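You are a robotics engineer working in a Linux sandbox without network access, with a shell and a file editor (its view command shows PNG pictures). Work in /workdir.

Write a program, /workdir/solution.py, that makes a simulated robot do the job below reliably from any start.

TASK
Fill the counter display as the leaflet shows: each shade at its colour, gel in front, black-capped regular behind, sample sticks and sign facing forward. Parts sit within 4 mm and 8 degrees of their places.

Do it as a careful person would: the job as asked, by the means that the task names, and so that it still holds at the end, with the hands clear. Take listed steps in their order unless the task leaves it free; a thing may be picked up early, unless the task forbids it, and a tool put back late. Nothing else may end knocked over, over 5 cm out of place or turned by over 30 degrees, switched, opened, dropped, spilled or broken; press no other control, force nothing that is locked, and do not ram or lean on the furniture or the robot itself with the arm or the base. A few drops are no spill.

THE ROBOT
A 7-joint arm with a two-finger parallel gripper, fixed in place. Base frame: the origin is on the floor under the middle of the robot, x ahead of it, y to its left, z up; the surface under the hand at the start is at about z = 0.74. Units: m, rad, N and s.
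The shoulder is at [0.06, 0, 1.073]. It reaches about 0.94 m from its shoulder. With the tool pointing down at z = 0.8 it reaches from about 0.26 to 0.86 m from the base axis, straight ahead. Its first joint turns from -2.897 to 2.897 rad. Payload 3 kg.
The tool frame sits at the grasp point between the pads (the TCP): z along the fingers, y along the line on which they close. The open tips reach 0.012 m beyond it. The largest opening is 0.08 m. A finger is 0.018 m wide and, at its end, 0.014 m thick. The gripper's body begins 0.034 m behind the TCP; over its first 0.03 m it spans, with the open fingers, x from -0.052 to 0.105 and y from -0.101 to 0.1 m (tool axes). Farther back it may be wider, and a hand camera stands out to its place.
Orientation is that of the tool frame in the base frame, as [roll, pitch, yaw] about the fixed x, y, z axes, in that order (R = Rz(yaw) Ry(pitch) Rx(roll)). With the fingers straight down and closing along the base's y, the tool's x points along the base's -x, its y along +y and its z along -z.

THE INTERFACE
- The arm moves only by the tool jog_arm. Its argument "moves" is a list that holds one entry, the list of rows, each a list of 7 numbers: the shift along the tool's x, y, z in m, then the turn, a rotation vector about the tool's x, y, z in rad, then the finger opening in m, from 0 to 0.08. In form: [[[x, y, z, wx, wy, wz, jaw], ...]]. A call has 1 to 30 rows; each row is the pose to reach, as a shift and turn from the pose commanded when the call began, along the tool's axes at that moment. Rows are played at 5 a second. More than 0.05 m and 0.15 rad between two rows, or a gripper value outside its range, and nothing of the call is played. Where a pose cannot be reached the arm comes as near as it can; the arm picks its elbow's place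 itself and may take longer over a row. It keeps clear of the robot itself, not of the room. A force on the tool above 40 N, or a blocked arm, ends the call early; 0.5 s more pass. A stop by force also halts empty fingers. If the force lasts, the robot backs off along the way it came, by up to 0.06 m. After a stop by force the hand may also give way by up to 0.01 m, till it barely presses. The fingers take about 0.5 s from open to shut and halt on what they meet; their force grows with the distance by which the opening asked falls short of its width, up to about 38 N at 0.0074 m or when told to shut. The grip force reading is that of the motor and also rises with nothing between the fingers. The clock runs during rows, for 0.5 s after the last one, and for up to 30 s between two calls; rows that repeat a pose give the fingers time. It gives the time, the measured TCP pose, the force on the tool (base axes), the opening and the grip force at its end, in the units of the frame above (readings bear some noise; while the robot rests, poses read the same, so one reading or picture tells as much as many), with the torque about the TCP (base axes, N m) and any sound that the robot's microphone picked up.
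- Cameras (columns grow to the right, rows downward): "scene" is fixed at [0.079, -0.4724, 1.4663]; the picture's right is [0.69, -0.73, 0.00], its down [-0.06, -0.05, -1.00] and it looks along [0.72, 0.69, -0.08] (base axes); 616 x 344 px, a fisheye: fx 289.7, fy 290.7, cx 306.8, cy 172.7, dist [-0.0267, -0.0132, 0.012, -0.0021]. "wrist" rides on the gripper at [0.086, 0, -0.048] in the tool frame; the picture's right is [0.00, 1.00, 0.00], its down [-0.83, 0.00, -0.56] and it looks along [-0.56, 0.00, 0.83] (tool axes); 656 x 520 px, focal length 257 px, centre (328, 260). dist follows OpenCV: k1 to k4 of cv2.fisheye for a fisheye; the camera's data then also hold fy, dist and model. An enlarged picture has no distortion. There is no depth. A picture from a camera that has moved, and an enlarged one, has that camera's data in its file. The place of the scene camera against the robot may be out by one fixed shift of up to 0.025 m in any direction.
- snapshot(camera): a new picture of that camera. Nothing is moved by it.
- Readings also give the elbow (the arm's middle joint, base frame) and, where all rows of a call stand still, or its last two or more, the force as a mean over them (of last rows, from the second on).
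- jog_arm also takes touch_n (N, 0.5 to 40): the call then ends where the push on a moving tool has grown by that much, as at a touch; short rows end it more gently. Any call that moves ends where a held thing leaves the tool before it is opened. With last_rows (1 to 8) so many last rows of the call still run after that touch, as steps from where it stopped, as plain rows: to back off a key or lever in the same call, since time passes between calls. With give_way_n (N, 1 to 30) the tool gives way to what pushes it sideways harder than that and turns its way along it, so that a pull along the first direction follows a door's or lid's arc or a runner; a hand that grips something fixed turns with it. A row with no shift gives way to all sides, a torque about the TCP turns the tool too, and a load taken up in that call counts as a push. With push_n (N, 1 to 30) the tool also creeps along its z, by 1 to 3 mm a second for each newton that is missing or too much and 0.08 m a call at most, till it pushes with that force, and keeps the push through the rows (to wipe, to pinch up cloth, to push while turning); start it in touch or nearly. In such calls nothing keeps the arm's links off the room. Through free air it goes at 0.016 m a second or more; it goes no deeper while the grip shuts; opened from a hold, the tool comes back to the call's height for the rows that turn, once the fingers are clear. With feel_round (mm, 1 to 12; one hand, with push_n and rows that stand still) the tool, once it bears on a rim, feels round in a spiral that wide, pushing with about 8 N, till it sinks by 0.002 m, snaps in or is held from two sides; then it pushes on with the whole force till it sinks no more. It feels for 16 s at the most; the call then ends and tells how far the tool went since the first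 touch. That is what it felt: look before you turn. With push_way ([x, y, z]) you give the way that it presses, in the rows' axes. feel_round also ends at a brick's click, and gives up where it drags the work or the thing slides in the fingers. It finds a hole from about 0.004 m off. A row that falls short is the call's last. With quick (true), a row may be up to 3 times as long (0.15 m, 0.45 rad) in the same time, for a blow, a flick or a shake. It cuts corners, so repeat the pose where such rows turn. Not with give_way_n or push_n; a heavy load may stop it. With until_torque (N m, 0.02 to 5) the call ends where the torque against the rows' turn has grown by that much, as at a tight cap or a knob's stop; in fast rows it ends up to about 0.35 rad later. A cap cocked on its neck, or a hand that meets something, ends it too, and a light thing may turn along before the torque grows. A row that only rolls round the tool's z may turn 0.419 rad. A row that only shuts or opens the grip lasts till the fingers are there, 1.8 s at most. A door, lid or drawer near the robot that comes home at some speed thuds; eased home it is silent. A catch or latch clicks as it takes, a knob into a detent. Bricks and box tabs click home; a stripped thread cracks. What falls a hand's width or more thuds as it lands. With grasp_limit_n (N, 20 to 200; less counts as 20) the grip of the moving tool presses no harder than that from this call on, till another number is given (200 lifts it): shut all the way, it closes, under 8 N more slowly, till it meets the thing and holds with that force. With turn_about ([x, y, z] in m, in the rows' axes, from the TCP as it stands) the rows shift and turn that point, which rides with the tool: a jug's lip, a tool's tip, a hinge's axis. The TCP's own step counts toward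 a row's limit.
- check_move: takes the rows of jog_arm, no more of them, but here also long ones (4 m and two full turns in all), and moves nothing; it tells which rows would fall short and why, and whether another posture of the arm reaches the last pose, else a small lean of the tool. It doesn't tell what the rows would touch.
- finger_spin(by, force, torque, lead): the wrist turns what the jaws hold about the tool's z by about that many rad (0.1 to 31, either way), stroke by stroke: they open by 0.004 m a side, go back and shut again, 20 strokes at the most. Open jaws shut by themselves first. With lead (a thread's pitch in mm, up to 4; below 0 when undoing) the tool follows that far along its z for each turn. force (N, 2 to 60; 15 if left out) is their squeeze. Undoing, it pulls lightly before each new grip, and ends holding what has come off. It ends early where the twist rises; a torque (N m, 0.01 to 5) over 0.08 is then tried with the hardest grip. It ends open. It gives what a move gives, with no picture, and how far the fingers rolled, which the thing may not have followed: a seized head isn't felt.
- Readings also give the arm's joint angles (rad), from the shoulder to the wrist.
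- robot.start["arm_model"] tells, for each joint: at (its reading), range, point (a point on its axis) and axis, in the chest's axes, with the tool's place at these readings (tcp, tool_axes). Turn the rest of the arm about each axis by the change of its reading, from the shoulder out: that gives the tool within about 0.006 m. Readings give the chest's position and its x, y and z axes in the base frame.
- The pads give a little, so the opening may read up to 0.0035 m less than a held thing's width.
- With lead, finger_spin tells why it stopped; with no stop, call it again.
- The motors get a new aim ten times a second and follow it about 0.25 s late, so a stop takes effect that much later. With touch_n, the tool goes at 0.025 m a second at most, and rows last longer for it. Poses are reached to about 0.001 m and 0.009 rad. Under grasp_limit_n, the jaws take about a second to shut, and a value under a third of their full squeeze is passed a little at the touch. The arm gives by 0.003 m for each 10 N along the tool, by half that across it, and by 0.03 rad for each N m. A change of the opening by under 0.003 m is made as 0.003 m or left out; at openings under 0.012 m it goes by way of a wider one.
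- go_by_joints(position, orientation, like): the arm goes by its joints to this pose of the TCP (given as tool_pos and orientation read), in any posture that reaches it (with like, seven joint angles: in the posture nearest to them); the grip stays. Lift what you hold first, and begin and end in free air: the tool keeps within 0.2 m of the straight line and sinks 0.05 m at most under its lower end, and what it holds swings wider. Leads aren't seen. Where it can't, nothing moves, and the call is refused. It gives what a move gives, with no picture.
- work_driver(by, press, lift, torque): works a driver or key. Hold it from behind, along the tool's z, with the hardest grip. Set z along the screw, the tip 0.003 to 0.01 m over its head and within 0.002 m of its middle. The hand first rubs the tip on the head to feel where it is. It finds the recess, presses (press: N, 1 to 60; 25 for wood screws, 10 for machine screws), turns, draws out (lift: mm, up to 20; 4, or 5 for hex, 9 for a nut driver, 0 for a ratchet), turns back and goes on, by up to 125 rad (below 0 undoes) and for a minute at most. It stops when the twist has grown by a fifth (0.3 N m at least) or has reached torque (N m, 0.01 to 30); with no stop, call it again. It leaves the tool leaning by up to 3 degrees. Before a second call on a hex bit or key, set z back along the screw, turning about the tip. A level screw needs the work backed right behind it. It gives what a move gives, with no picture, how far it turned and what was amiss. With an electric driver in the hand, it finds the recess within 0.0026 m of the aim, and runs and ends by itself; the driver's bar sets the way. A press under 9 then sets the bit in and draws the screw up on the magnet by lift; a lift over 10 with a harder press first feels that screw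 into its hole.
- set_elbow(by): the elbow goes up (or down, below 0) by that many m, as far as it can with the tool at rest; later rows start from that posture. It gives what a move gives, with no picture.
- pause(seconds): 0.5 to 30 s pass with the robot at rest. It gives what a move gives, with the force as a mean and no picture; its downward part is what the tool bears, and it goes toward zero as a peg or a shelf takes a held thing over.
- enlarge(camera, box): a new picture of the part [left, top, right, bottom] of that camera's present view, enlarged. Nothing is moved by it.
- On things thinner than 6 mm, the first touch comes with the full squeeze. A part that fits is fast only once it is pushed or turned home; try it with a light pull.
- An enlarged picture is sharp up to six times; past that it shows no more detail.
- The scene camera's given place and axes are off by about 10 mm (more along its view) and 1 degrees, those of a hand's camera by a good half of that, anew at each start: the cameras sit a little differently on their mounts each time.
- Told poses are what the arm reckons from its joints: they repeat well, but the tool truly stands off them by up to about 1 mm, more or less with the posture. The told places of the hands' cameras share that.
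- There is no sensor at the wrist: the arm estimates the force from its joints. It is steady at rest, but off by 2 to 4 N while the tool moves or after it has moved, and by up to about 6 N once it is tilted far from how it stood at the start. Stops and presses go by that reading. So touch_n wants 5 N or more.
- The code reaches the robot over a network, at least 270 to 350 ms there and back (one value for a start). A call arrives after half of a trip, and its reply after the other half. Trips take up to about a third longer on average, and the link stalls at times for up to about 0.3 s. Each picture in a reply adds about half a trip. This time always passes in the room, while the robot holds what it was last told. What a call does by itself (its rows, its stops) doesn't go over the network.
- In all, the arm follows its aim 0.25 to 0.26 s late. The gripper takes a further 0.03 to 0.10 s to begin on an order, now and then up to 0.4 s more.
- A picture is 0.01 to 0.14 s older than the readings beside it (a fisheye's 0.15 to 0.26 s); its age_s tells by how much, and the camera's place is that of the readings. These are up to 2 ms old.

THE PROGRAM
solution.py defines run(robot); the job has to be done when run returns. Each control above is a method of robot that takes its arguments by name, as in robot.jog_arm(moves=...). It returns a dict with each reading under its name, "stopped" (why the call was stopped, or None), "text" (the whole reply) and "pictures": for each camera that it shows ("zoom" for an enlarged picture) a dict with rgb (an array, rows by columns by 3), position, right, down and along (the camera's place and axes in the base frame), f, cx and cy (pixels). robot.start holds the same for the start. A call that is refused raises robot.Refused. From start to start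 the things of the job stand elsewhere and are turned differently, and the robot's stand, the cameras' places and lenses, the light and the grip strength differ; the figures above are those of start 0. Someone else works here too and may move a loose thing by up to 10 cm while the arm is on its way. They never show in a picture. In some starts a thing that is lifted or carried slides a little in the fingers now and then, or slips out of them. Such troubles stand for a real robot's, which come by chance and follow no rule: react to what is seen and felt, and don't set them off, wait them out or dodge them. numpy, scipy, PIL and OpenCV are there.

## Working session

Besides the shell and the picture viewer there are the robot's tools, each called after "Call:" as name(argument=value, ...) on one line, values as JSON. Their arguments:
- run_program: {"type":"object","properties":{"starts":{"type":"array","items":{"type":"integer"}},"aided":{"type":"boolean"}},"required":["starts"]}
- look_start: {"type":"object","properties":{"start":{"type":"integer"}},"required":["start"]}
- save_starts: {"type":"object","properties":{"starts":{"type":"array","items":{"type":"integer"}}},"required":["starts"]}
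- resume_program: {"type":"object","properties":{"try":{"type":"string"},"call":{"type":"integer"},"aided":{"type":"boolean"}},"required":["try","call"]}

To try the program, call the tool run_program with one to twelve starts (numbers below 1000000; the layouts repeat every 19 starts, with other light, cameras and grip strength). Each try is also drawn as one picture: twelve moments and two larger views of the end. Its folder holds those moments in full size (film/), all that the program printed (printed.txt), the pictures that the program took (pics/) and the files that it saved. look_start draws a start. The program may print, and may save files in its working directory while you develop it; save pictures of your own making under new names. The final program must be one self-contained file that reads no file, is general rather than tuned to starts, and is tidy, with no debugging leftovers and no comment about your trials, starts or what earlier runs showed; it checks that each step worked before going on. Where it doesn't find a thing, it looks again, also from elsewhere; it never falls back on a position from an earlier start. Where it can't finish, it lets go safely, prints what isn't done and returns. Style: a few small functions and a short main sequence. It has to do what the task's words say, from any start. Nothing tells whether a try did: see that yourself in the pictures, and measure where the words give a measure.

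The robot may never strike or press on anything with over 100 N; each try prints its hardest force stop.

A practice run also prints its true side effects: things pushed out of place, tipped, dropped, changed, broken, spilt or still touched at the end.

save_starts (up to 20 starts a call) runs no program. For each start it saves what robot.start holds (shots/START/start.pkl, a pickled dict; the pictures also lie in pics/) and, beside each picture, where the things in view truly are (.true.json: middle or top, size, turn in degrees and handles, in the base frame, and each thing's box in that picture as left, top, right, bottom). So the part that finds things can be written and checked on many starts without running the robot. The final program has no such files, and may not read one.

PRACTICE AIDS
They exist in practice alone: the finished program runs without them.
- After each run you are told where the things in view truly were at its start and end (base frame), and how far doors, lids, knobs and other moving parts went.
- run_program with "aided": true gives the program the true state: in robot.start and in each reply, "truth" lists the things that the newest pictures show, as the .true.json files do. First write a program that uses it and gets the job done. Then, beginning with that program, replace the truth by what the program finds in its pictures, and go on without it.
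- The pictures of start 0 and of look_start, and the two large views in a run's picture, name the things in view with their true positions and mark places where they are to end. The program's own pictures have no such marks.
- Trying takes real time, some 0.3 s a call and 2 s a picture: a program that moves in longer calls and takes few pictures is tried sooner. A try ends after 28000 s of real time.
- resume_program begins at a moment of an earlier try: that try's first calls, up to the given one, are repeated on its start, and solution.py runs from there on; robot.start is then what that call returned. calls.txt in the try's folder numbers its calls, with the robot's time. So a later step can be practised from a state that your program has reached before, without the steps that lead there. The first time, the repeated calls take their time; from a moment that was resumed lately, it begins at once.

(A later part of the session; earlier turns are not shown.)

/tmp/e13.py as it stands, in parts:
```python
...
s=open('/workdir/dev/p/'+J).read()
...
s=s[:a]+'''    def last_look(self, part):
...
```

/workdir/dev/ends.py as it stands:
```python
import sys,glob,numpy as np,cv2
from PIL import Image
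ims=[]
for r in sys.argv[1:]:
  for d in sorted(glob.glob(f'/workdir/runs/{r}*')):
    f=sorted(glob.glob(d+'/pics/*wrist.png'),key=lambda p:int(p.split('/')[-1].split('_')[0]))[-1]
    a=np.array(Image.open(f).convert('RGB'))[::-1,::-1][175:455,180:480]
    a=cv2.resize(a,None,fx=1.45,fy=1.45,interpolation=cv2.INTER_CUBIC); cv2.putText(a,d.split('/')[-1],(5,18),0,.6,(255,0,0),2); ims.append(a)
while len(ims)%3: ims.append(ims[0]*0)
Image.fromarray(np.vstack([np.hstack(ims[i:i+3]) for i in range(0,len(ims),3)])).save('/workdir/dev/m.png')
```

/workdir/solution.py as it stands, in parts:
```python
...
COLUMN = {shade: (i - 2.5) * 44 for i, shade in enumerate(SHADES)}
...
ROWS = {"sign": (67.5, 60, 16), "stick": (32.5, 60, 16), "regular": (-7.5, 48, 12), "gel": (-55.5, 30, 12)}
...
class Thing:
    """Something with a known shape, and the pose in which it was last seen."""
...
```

View /workdir/dev/m.png

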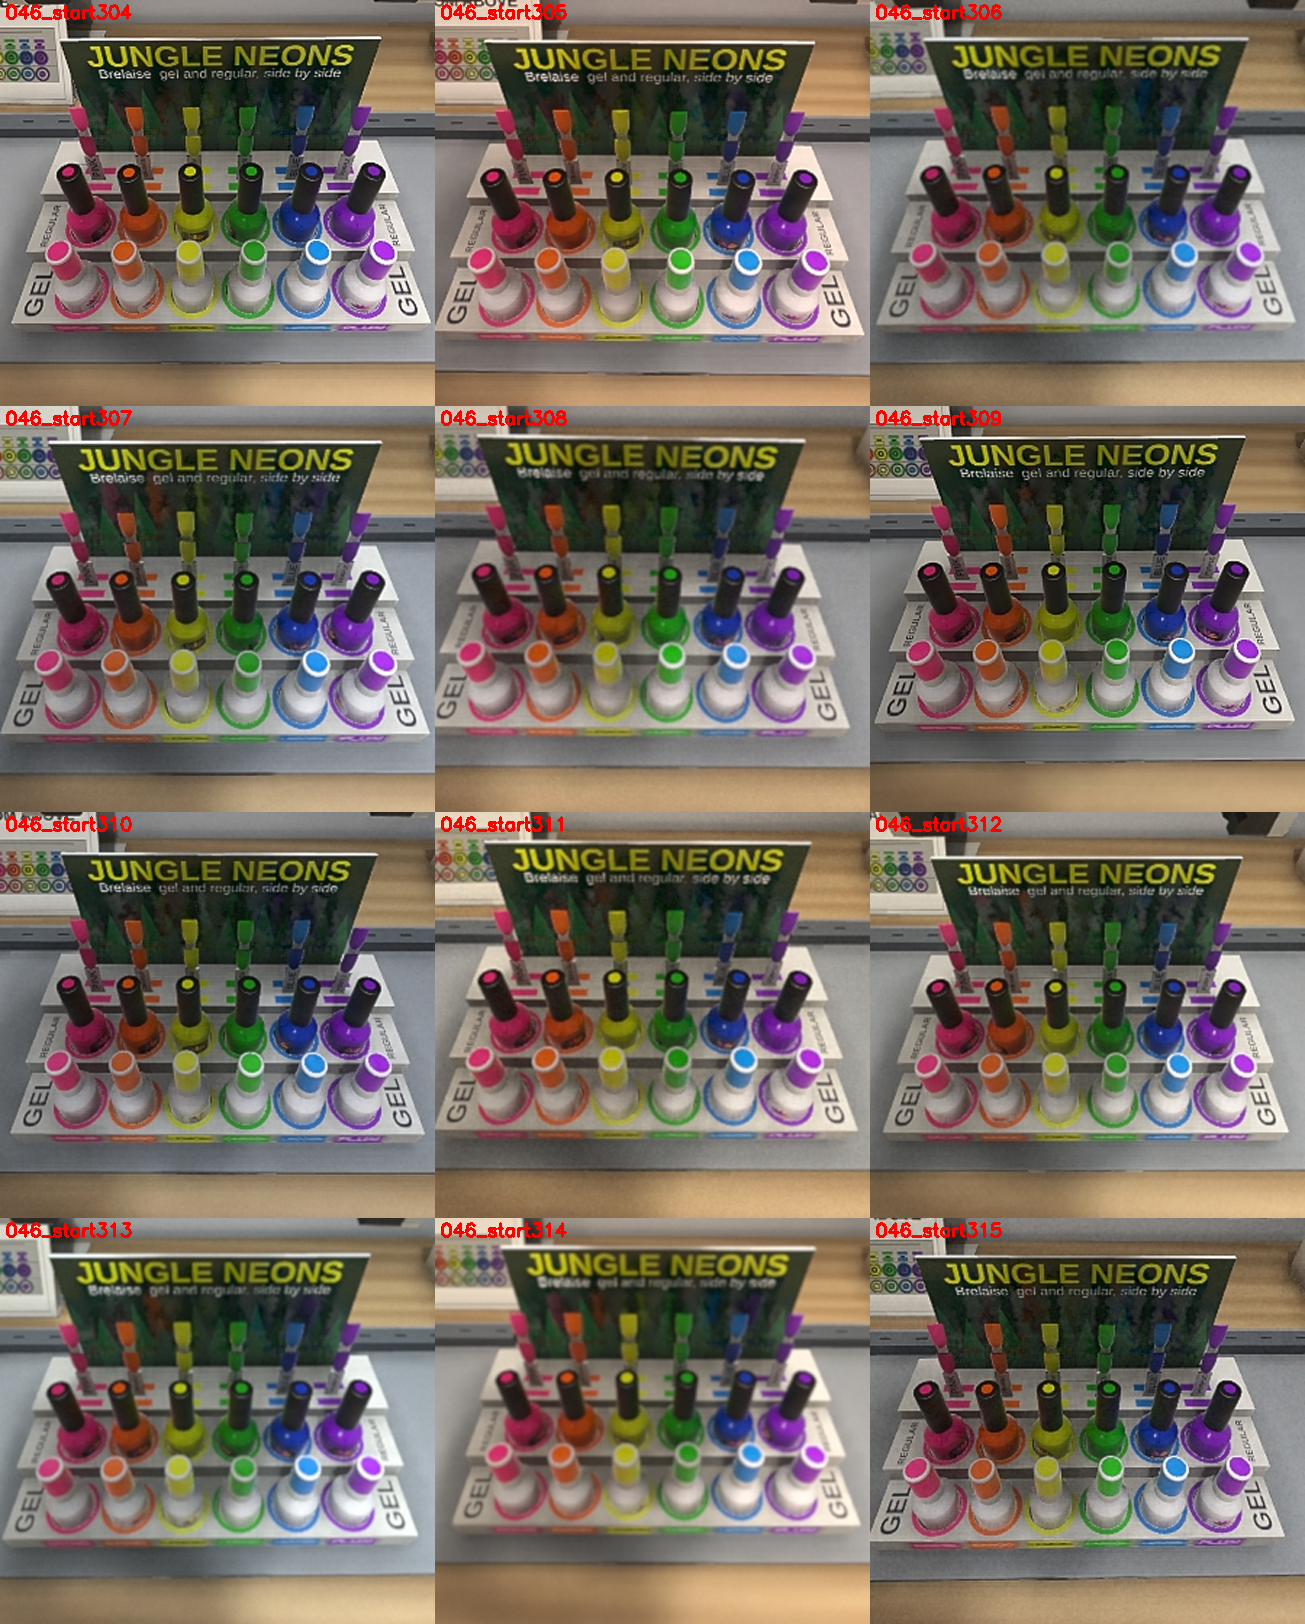

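Call:
run_program(starts=[316,317,318,319,320,321,322])

```text
start 316: the program ran to its end; ended at 936 s after 432 calls; force stops 0; side effects: none; picture: runs/047_start316/film.png
truly, at the start (base frame, m): stepped counter display middle [0.378, -0.505, 0.774], turned -135.0 degrees; pink gel tester middle [0.233, -0.651, 0.787], turned -135.0 degrees; pink regular tester middle [0.569, -0.407, 0.79], turned -135.0 degrees; pink sample stick middle [0.317, -0.767, 0.798], turned -135.0 degrees; orange gel tester middle [0.01, -0.585, 0.779], turned -92.0 degrees; orange regular tester middle [0.585, -0.337, 0.79], turned 129.0 degrees; orange sample stick middle [0.64, -0.445, 0.798], turned -135.0 degrees; yellow gel tester middle [0.362, -0.272, 0.779], turned 115.0 degrees; yellow regular tester middle [0.073, -0.573, 0.756], turned 46.0 degrees; yellow sample stick middle [0.287, -0.798, 0.798], turned -135.0 degrees; green gel tester middle [0.644, -0.354, 0.787], turned -52.0 degrees; green regular tester middle [0.186, -0.78, 0.782], turned 27.0 degrees; green sample stick middle [0.609, -0.475, 0.798], turned -135.0 degrees; blue gel tester middle [0.515, -0.335, 0.787], turned 142.0 degrees; blue regular tester middle [0.279, -0.697, 0.79], turned -118.0 degrees; blue sample stick middle [0.67, -0.415, 0.798], turned -135.0 degrees
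truly, at the end (base frame, m): stepped counter display middle [0.378, -0.505, 0.774], turned -135.0 degrees; pink gel tester middle [0.417, -0.389, 0.797], turned 165.0 degrees; pink regular tester middle [0.451, -0.423, 0.818], turned -76.0 degrees; pink sample stick middle [0.479, -0.452, 0.834], turned -135.0 degrees; orange gel tester middle [0.386, -0.42, 0.797], turned -168.0 degrees; orange regular tester middle [0.42, -0.454, 0.818], turned 39.0 degrees; orange sample stick middle [0.448, -0.482, 0.834], turned -135.0 degrees; yellow gel tester middle [0.355, -0.451, 0.797], turned 10.0 degrees; yellow regular tester middle [0.388, -0.485, 0.818], turned 115.0 degrees; yellow sample stick middle [0.418, -0.513, 0.834], turned -135.0 degrees; green gel tester middle [0.324, -0.482, 0.797], turned -97.0 degrees; green regular tester middle [0.357, -0.515, 0.818], turned 42.0 degrees; green sample stick middle [0.386, -0.545, 0.834], turned -135.0 degrees; blue gel tester middle [0.293, -0.513, 0.797], turned -157.0 degrees; blue regular tester middle [0.326, -0.547, 0.818], turned -133.0 degrees; blue sample stick middle [0.355, -0.576, 0.834], turned -135.0 degrees
The display is filled.

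start 317: the program ran to its end; ended at 961 s after 427 calls; force stops 0; side effects: none; picture: runs/047_start317/film.png
truly, at the start (base frame, m): stepped counter display middle [0.625, -0.09, 0.774], turned -90.0 degrees; pink gel tester middle [0.436, -0.28, 0.779], turned -116.0 degrees; pink regular tester middle [0.69, 0.115, 0.79], turned -90.0 degrees; pink sample stick middle [0.767, -0.318, 0.798], turned -90.0 degrees; orange gel tester middle [0.431, -0.345, 0.779], turned 65.0 degrees; orange regular tester middle [0.574, 0.172, 0.79], turned 21.0 degrees; orange sample stick middle [0.767, 0.138, 0.798], turned -90.0 degrees; yellow gel tester middle [0.651, 0.188, 0.787], turned 17.0 degrees; yellow regular tester middle [0.618, -0.388, 0.79], turned 12.0 degrees; yellow sample stick middle [0.767, -0.361, 0.798], turned -90.0 degrees; green gel tester middle [0.727, 0.192, 0.787], turned -63.0 degrees; green regular tester middle [0.67, -0.455, 0.756], turned -178.0 degrees; green sample stick middle [0.767, 0.095, 0.798], turned -90.0 degrees; blue gel tester middle [0.586, 0.109, 0.787], turned 175.0 degrees; blue regular tester middle [0.69, -0.295, 0.79], turned -73.0 degrees; blue sample stick middle [0.767, 0.181, 0.798], turned -90.0 degrees
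truly, at the end (base frame, m): stepped counter display middle [0.625, -0.09, 0.774], turned -90.0 degrees; pink gel tester middle [0.569, 0.02, 0.797], turned 168.0 degrees; pink regular tester middle [0.617, 0.02, 0.818], turned -30.0 degrees; pink sample stick middle [0.658, 0.02, 0.834], turned -90.0 degrees; orange gel tester middle [0.569, -0.024, 0.797], turned -10.0 degrees; orange regular tester middle [0.617, -0.024, 0.818], turned 21.0 degrees; orange sample stick middle [0.658, -0.024, 0.834], turned -90.0 degrees; yellow gel tester middle [0.569, -0.068, 0.797], turned -13.0 degrees; yellow regular tester middle [0.617, -0.067, 0.818], turned -63.0 degrees; yellow sample stick middle [0.658, -0.068, 0.834], turned -90.0 degrees; green gel tester middle [0.57, -0.112, 0.797], turned -33.0 degrees; green regular tester middle [0.617, -0.112, 0.818], turned -56.0 degrees; green sample stick middle [0.658, -0.112, 0.834], turned -90.0 degrees; blue gel tester middle [0.57, -0.156, 0.797], turned -110.0 degrees; blue regular tester middle [0.617, -0.156, 0.818], turned -148.0 degrees; blue sample stick middle [0.658, -0.156, 0.834], turned -90.0 degrees
The display is filled.

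start 318: the program ran to its end; ended at 981 s after 451 calls; force stops 0; side effects: none; picture: runs/047_start318/film.png
truly, at the start (base frame, m): stepped counter display middle [0.24, 0.624, 0.774], turned 0.0 degrees; pink gel tester middle [0.433, 0.532, 0.787], turned -81.0 degrees; pink regular tester middle [0.035, 0.69, 0.79], turned 0.0 degrees; pink sample stick middle [0.468, 0.767, 0.798], turned 0.0 degrees; orange gel tester middle [0.608, 0.56, 0.779], turned 131.0 degrees; orange regular tester middle [-0.028, 0.625, 0.79], turned 34.0 degrees; orange sample stick middle [0.012, 0.767, 0.798], turned 0.0 degrees; yellow gel tester middle [0.029, 0.529, 0.787], turned -159.0 degrees; yellow regular tester middle [0.558, 0.481, 0.782], turned 30.0 degrees; yellow sample stick middle [0.511, 0.767, 0.798], turned 0.0 degrees; green gel tester middle [-0.043, 0.692, 0.787], turned -148.0 degrees; green regular tester middle [0.604, 0.688, 0.756], turned -89.0 degrees; green sample stick middle [0.055, 0.767, 0.798], turned 0.0 degrees; blue gel tester middle [0.079, 0.452, 0.755], turned 5.0 degrees; blue regular tester middle [0.445, 0.69, 0.79], turned 17.0 degrees; blue sample stick middle [-0.031, 0.767, 0.798], turned 0.0 degrees
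truly, at the end (base frame, m): stepped counter display middle [0.24, 0.624, 0.774], turned 0.0 degrees; pink gel tester middle [0.129, 0.568, 0.797], turned -142.0 degrees; pink regular tester middle [0.129, 0.617, 0.818], turned 60.0 degrees; pink sample stick middle [0.13, 0.658, 0.834], turned 0.0 degrees; orange gel tester middle [0.173, 0.568, 0.797], turned 146.0 degrees; orange regular tester middle [0.173, 0.617, 0.818], turned -41.0 degrees; orange sample stick middle [0.173, 0.658, 0.834], turned 0.0 degrees; yellow gel tester middle [0.217, 0.569, 0.797], turned -84.0 degrees; yellow regular tester middle [0.217, 0.616, 0.818], turned -14.0 degrees; yellow sample stick middle [0.217, 0.653, 0.834], turned 0.0 degrees; green gel tester middle [0.261, 0.568, 0.797], turned 138.0 degrees; green regular tester middle [0.261, 0.616, 0.818], turned -111.0 degrees; green sample stick middle [0.261, 0.658, 0.834], turned 0.0 degrees; blue gel tester middle [0.305, 0.568, 0.797], turned 153.0 degrees; blue regular tester middle [0.305, 0.616, 0.818], turned 62.0 degrees; blue sample stick middle [0.305, 0.658, 0.834], turned 0.0 degrees
The display is filled.

start 319: the program ran to its end; ended at 1005 s after 447 calls; force stops 0; side effects: none; picture: runs/047_start319/film.png
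truly, at the start (base frame, m): stepped counter display middle [0.625, -0.14, 0.774], turned -90.0 degrees; pink gel tester middle [0.413, -0.331, 0.779], turned 111.0 degrees; pink regular tester middle [0.69, 0.065, 0.79], turned -90.0 degrees; pink sample stick middle [0.767, -0.368, 0.798], turned -90.0 degrees; orange gel tester middle [0.638, -0.485, 0.779], turned -174.0 degrees; orange regular tester middle [0.625, 0.128, 0.79], turned -56.0 degrees; orange sample stick middle [0.767, 0.088, 0.798], turned -90.0 degrees; yellow gel tester middle [0.56, 0.065, 0.787], turned -124.0 degrees; yellow regular tester middle [0.441, -0.437, 0.782], turned 147.0 degrees; yellow sample stick middle [0.767, -0.411, 0.798], turned -90.0 degrees; green gel tester middle [0.69, 0.128, 0.787], turned -124.0 degrees; green regular tester middle [0.69, -0.408, 0.79], turned -107.0 degrees; green sample stick middle [0.767, 0.045, 0.798], turned -90.0 degrees; blue gel tester middle [0.625, 0.065, 0.787], turned -107.0 degrees; blue regular tester middle [0.69, -0.345, 0.79], turned -73.0 degrees; blue sample stick middle [0.767, 0.131, 0.798], turned -90.0 degrees
truly, at the end (base frame, m): stepped counter display middle [0.625, -0.14, 0.774], turned -90.0 degrees; pink gel tester middle [0.569, -0.03, 0.797], turned 35.0 degrees; pink regular tester middle [0.618, -0.03, 0.818], turned -30.0 degrees; pink sample stick middle [0.658, -0.03, 0.834], turned -90.0 degrees; orange gel tester middle [0.569, -0.074, 0.797], turned -98.0 degrees; orange regular tester middle [0.618, -0.074, 0.818], turned 4.0 degrees; orange sample stick middle [0.658, -0.074, 0.834], turned -90.0 degrees; yellow gel tester middle [0.569, -0.118, 0.797], turned -64.0 degrees; yellow regular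 tester middle [0.617, -0.118, 0.818], turned 72.0 degrees; yellow sample stick middle [0.658, -0.118, 0.834], turned -90.0 degrees; green gel tester middle [0.57, -0.161, 0.797], turned 162.0 degrees; green regular tester middle [0.618, -0.162, 0.818], turned -168.0 degrees; green sample stick middle [0.658, -0.161, 0.834], turned -90.0 degrees; blue gel tester middle [0.569, -0.205, 0.797], turned -2.0 degrees; blue regular tester middle [0.618, -0.205, 0.818], turned -103.0 degrees; blue sample stick middle [0.654, -0.206, 0.834], turned -90.0 degrees
purple regular: the arm was stopped (stopped in row 4: the held thing left the tool; the commanded pose is now the measured one)
The display is filled.

start 320: the program ran to its end; ended at 953 s after 442 calls; force stops 0; side effects: none; picture: runs/047_start320/film.png
truly, at the start (base frame, m): stepped counter display middle [0.24, 0.624, 0.774], turned 0.0 degrees; pink gel tester middle [0.46, 0.406, 0.779], turned -12.0 degrees; pink regular tester middle [0.035, 0.69, 0.79], turned 0.0 degrees; pink sample stick middle [0.468, 0.767, 0.798], turned 0.0 degrees; orange gel tester middle [0.499, 0.532, 0.787], turned -3.0 degrees; orange regular tester middle [-0.052, 0.608, 0.79], turned 94.0 degrees; orange sample stick middle [0.012, 0.767, 0.798], turned 0.0 degrees; yellow gel tester middle [0.047, 0.588, 0.787], turned -154.0 degrees; yellow regular tester middle [0.535, 0.408, 0.782], turned -98.0 degrees; yellow sample stick middle [0.511, 0.767, 0.798], turned 0.0 degrees; green gel tester middle [-0.028, 0.69, 0.787], turned -34.0 degrees; green regular tester middle [0.508, 0.69, 0.79], turned -17.0 degrees; green sample stick middle [0.055, 0.767, 0.798], turned 0.0 degrees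; blue gel tester middle [-0.023, 0.539, 0.787], turned 28.0 degrees; blue regular tester middle [0.445, 0.69, 0.79], turned 17.0 degrees; blue sample stick middle [-0.031, 0.767, 0.798], turned 0.0 degrees
truly, at the end (base frame, m): stepped counter display middle [0.24, 0.625, 0.774], turned 0.0 degrees; pink gel tester middle [0.13, 0.57, 0.797], turned -87.0 degrees; pink regular tester middle [0.13, 0.618, 0.818], turned 59.0 degrees; pink sample stick middle [0.13, 0.658, 0.834], turned 0.0 degrees; orange gel tester middle [0.174, 0.57, 0.797], turned -78.0 degrees; orange regular tester middle [0.174, 0.618, 0.818], turned 3.0 degrees; orange sample stick middle [0.174, 0.658, 0.834], turned 0.0 degrees; yellow gel tester middle [0.218, 0.57, 0.797], turned -79.0 degrees; yellow regular tester middle [0.218, 0.618, 0.818], turned -143.0 degrees; yellow sample stick middle [0.218, 0.654, 0.834], turned 0.0 degrees; green gel tester middle [0.262, 0.57, 0.797], turned 26.0 degrees; green regular tester middle [0.263, 0.618, 0.818], turned -32.0 degrees; green sample stick middle [0.263, 0.658, 0.834], turned 0.0 degrees; blue gel tester middle [0.306, 0.57, 0.797], turned -107.0 degrees; blue regular tester middle [0.306, 0.618, 0.818], turned 91.0 degrees; blue sample stick middle [0.306, 0.658, 0.834], turned 0.0 degrees
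The display is filled.

start 321: the program ran to its end; ended at 995 s after 444 calls; force stops 0; side effects: none; picture: runs/047_start321/film.png
truly, at the start (base frame, m): stepped counter display middle [0.625, -0.09, 0.774], turned -90.0 degrees; pink gel tester middle [0.625, -0.295, 0.787], turned -90.0 degrees; pink regular tester middle [0.69, 0.115, 0.79], turned -90.0 degrees; pink sample stick middle [0.767, -0.318, 0.798], turned -90.0 degrees; orange gel tester middle [0.625, -0.358, 0.787], turned -124.0 degrees; orange regular tester middle [0.614, 0.191, 0.79], turned -101.0 degrees; orange sample stick middle [0.767, 0.138, 0.798], turned -90.0 degrees; yellow gel tester middle [0.437, 0.08, 0.779], turned 169.0 degrees; yellow regular tester middle [0.619, -0.47, 0.782], turned -91.0 degrees; yellow sample stick middle [0.767, -0.361, 0.798], turned -90.0 degrees; green gel tester middle [0.715, 0.266, 0.756], turned 179.0 degrees; green regular tester middle [0.69, -0.358, 0.79], turned -107.0 degrees; green sample stick middle [0.767, 0.095, 0.798], turned -90.0 degrees; blue gel tester middle [0.625, 0.115, 0.787], turned -107.0 degrees; blue regular tester middle [0.69, -0.295, 0.79], turned -73.0 degrees; blue sample stick middle [0.767, 0.181, 0.798], turned -90.0 degrees
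truly, at the end (base frame, m): stepped counter display middle [0.625, -0.09, 0.774], turned -90.0 degrees; pink gel tester middle [0.569, 0.02, 0.797], turned -150.0 degrees; pink regular tester middle [0.616, 0.02, 0.818], turned -30.0 degrees; pink sample stick middle [0.658, 0.02, 0.834], turned -90.0 degrees; orange gel tester middle [0.569, -0.025, 0.797], turned 161.0 degrees; orange regular tester middle [0.617, -0.025, 0.818], turned -161.0 degrees; orange sample stick middle [0.658, -0.024, 0.834], turned -90.0 degrees; yellow gel tester middle [0.569, -0.069, 0.797], turned -4.0 degrees; yellow regular tester middle [0.617, -0.069, 0.818], turned -166.0 degrees; yellow sample stick middle [0.658, -0.068, 0.834], turned -90.0 degrees; green gel tester middle [0.57, -0.112, 0.797], turned 16.0 degrees; green regular tester middle [0.616, -0.112, 0.818], turned 178.0 degrees; green sample stick middle [0.658, -0.112, 0.834], turned -90.0 degrees; blue gel tester middle [0.568, -0.156, 0.797], turned -2.0 degrees; blue regular tester middle [0.616, -0.156, 0.818], turned -148.0 degrees; blue sample stick middle [0.658, -0.156, 0.834], turned -90.0 degrees
orange stick: the arm was stopped (stopped in row 4: the held thing left the tool; the commanded pose is now the measured one)
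The display is filled.

start 322: the program ran to its end; ended at 1172 s after 532 calls; force stops 0; side effects: none; picture: runs/047_start322/film.png
truly, at the start (base frame, m): stepped counter display middle [0.541, 0.413, 0.774], turned -45.0 degrees; pink gel tester middle [0.568, 0.176, 0.779], turned -26.0 degrees; pink regular tester middle [0.442, 0.605, 0.79], turned -45.0 degrees; pink sample stick middle [0.803, 0.353, 0.798], turned -45.0 degrees; orange gel tester middle [0.744, 0.068, 0.779], turned -79.0 degrees; orange regular tester middle [0.32, 0.543, 0.79], turned -29.0 degrees; orange sample stick middle [0.48, 0.675, 0.798], turned -45.0 degrees; yellow gel tester middle [0.441, 0.254, 0.779], turned 35.0 degrees; yellow regular tester middle [0.621, 0.098, 0.756], turned 135.0 degrees; yellow sample stick middle [0.833, 0.322, 0.798], turned -45.0 degrees; green gel tester middle [0.396, 0.675, 0.787], turned 172.0 degrees; green regular tester middle [0.849, 0.188, 0.754], turned 4.0 degrees; green sample stick middle [0.511, 0.645, 0.798], turned -45.0 degrees; blue gel tester middle [0.396, 0.559, 0.787], turned -62.0 degrees; blue regular tester middle [0.732, 0.315, 0.79], turned -28.0 degrees; blue sample stick middle [0.45, 0.706, 0.798], turned -45.0 degrees
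truly, at the end (base frame, m): stepped counter display middle [0.541, 0.413, 0.774], turned -45.0 degrees; pink gel tester middle [0.423, 0.451, 0.797], turned -101.0 degrees; pink regular tester middle [0.457, 0.485, 0.818], turned 15.0 degrees; pink sample stick middle [0.487, 0.515, 0.834], turned -45.0 degrees; orange gel tester middle [0.454, 0.42, 0.797], turned -109.0 degrees; orange regular tester middle [0.488, 0.455, 0.818], turned -89.0 degrees; orange sample stick middle [0.518, 0.484, 0.834], turned -45.0 degrees; yellow gel tester middle [0.485, 0.39, 0.797], turned -40.0 degrees; yellow regular tester middle [0.519, 0.423, 0.818], turned 111.0 degrees; yellow sample stick middle [0.549, 0.452, 0.834], turned -45.0 degrees; green gel tester middle [0.517, 0.358, 0.797], turned 67.0 degrees; green regular tester middle [0.55, 0.392, 0.818], turned -38.0 degrees; green sample stick middle [0.58, 0.421, 0.834], turned -45.0 degrees; blue gel tester middle [0.548, 0.327, 0.797], turned 13.0 degrees; blue regular tester middle [0.582, 0.36, 0.818], turned -58.0 degrees; blue sample stick middle [0.611, 0.39, 0.834], turned -45.0 degrees
yellow stick: the arm was stopped (stopped in row 4: the held thing left the tool; the commanded pose is now the measured one)
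The display is filled.
```

```bash
cd /workdir; python dev/ends.py 047_; cmp solution.py dev/final_d.py && echo same
```

```text
same
```

View /workdir/dev/m.png

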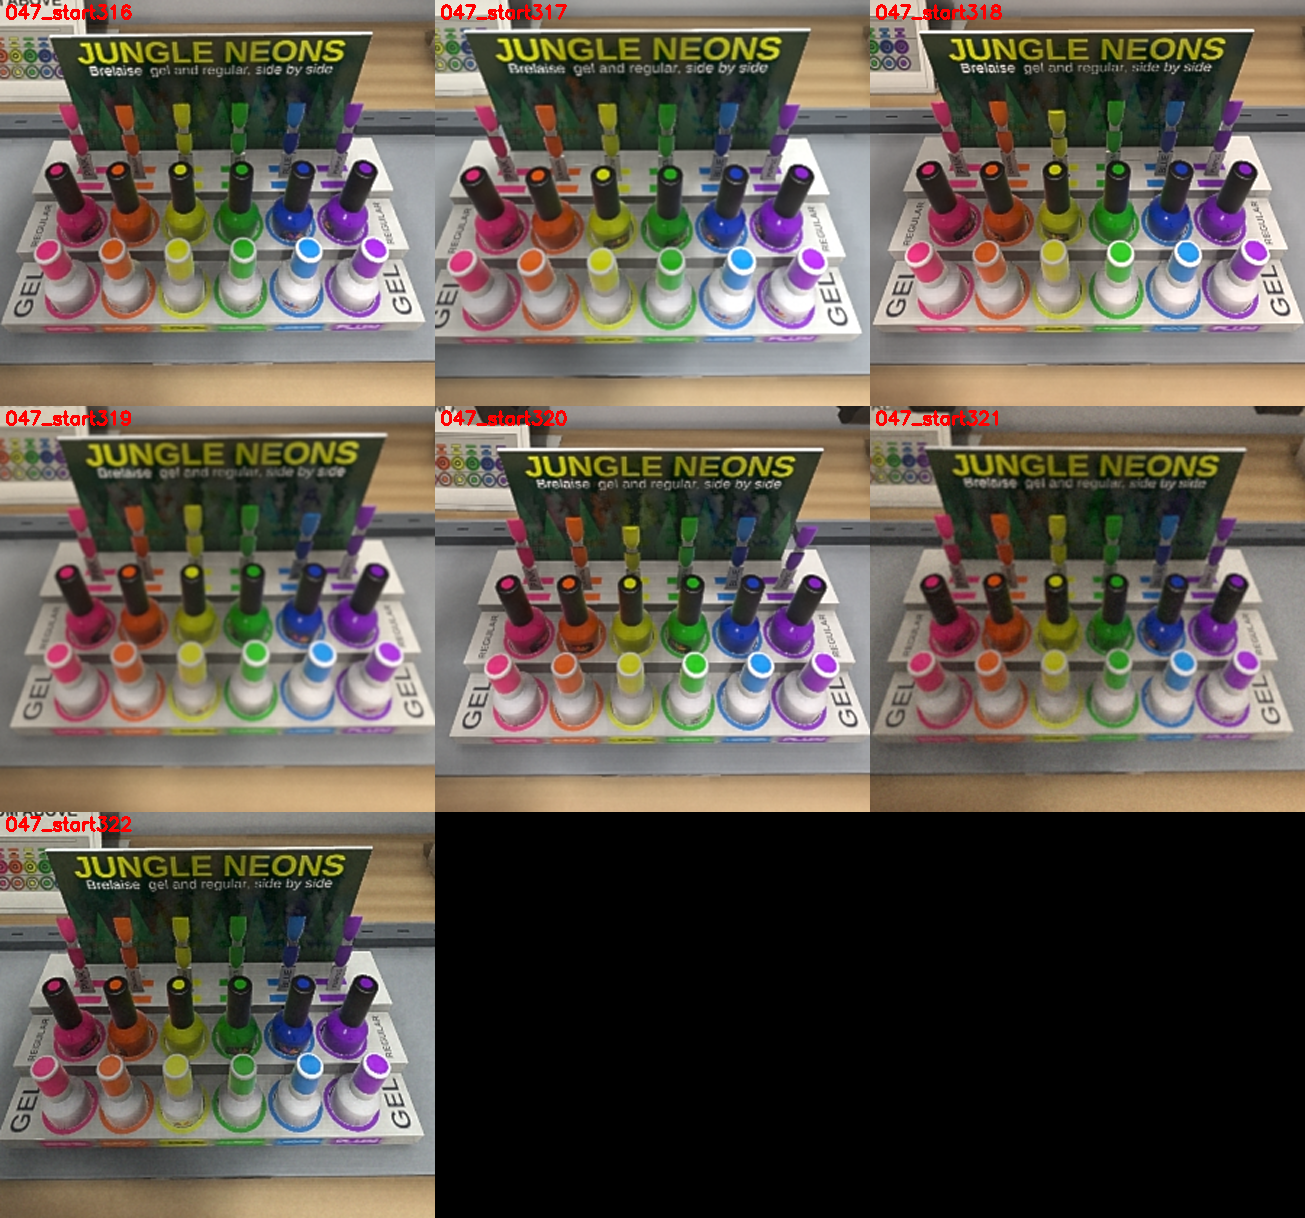

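```bash
cd /workdir; grep -n "^ROWS\|^COLUMN" -A1 solution.py; python - <<'E'
import numpy as np, importlib.util
sp=importlib.util.spec_from_file_location('s','/workdir/solution.py'); s=importlib.util.module_from_spec(sp); sp.loader.exec_module(s)
y,rim,depth=s.ROWS['stick']; print('stick row',y,rim,depth,'length',s.Thing('stick','pink').length)
C={318:((.24,.624),0,dict(pink=(.13,.658),orange=(.173,.658),yellow=(.217,.653),green=(.261,.658),blue=(.305,.658))),
   319:((.625,-.14),-90,dict(pink=(.658,-.03),orange=(.658,-.074),yellow=(.658,-.118),green=(.658,-.161),blue=(.654,-.206))),
   320:((.24,.625),0,dict(pink=(.13,.658),orange=(.174,.658),yellow=(.218,.654),green=(.263,.658),blue=(.306,.658)))}
for k,(d,yaw,P) in C.items():
    a=np.radians(yaw); R=np.array([[np.cos(a),-np.sin(a)],[np.sin(a),np.cos(a)]])
    print(k,{n:np.round(R.T@(np.array(p)-d)*1000-(s.COLUMN[n],y),1).tolist() for n,p in P.items()})
E
cat runs/02[4-9]_*/log.txt runs/03*_*/log.txt 2>/dev/null | grep "seat .* stick True" | python -c "
import sys,re,numpy as np
R=np.array([[float(x) for x in re.findall(r'-?\d+\.?\d*',l.split('True')[1])] for l in sys.stdin]); print(len(R),'lean deg percentiles',np.percentile(R[:,4],[0,1,50,99,100]))"
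cat runs/046_*/printed.txt runs/047_*/printed.txt | cut -c1-95 | sort | uniq -c; ls -l solution.py; cmp solution.py runs/047_start322/solution.py && echo "file is the one tried"
```

```text
86:COLUMN = {shade: (i - 2.5) * 44 for i, shade in enumerate(SHADES)}
87-# For each kind of part: y of its row, height of the rim and depth of the hole.
88:ROWS = {"sign": (67.5, 60, 16), "stick": (32.5, 60, 16), "regular": (-7.5, 48, 12), "gel": (-55.5, 30, 12)}
89-RACK_SLOTS = [(side * x, 144.1, 26) for side in (-1, 1) for x in (185, 228, 271)]  # the mouths of the sticks' slots
stick row 32.5 60 16 length 0.1
318 {'pink': [0.0, 1.5], 'orange': [-1.0, 1.5], 'yellow': [-1.0, -3.5], 'green': [-1.0, 1.5], 'blue': [-1.0, 1.5]}
319 {'pink': [-0.0, 0.5], 'orange': [-0.0, 0.5], 'yellow': [-0.0, 0.5], 'green': [-1.0, 0.5], 'blue': [-0.0, -3.5]}
320 {'pink': [0.0, 0.5], 'orange': [0.0, 0.5], 'yellow': [0.0, -3.5], 'green': [1.0, 0.5], 'blue': [0.0, 0.5]}
207 lean deg percentiles [-2.95   -2.8688 -0.96    3.0494  3.13  ]
     19 The display is filled.
      1 orange gel: the arm was stopped (stopped in row 5: the held thing left the tool; the commanded 
      1 orange regular: the arm was stopped (stopped in row 12: the held thing left the tool; the comma
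      1 orange stick: the arm was stopped (stopped in row 4: the held thing left the tool; the commande
      1 pink gel: the arm was stopped (stopped in row 4: the held thing left the tool; the commanded po
      1 purple regular: the arm was stopped (stopped in row 4: the held thing left the tool; the comman
      1 yellow gel: the arm was stopped (stopped in row 4: the held thing left the tool; the commanded 
      2 yellow gel: the yellow gel is not where it was
      1 yellow stick: the arm was stopped (stopped in row 4: the held thing left the tool; the commande
-rw-r--r-- 1 agent agent 75694 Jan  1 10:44 solution.py
file is the one tried
```

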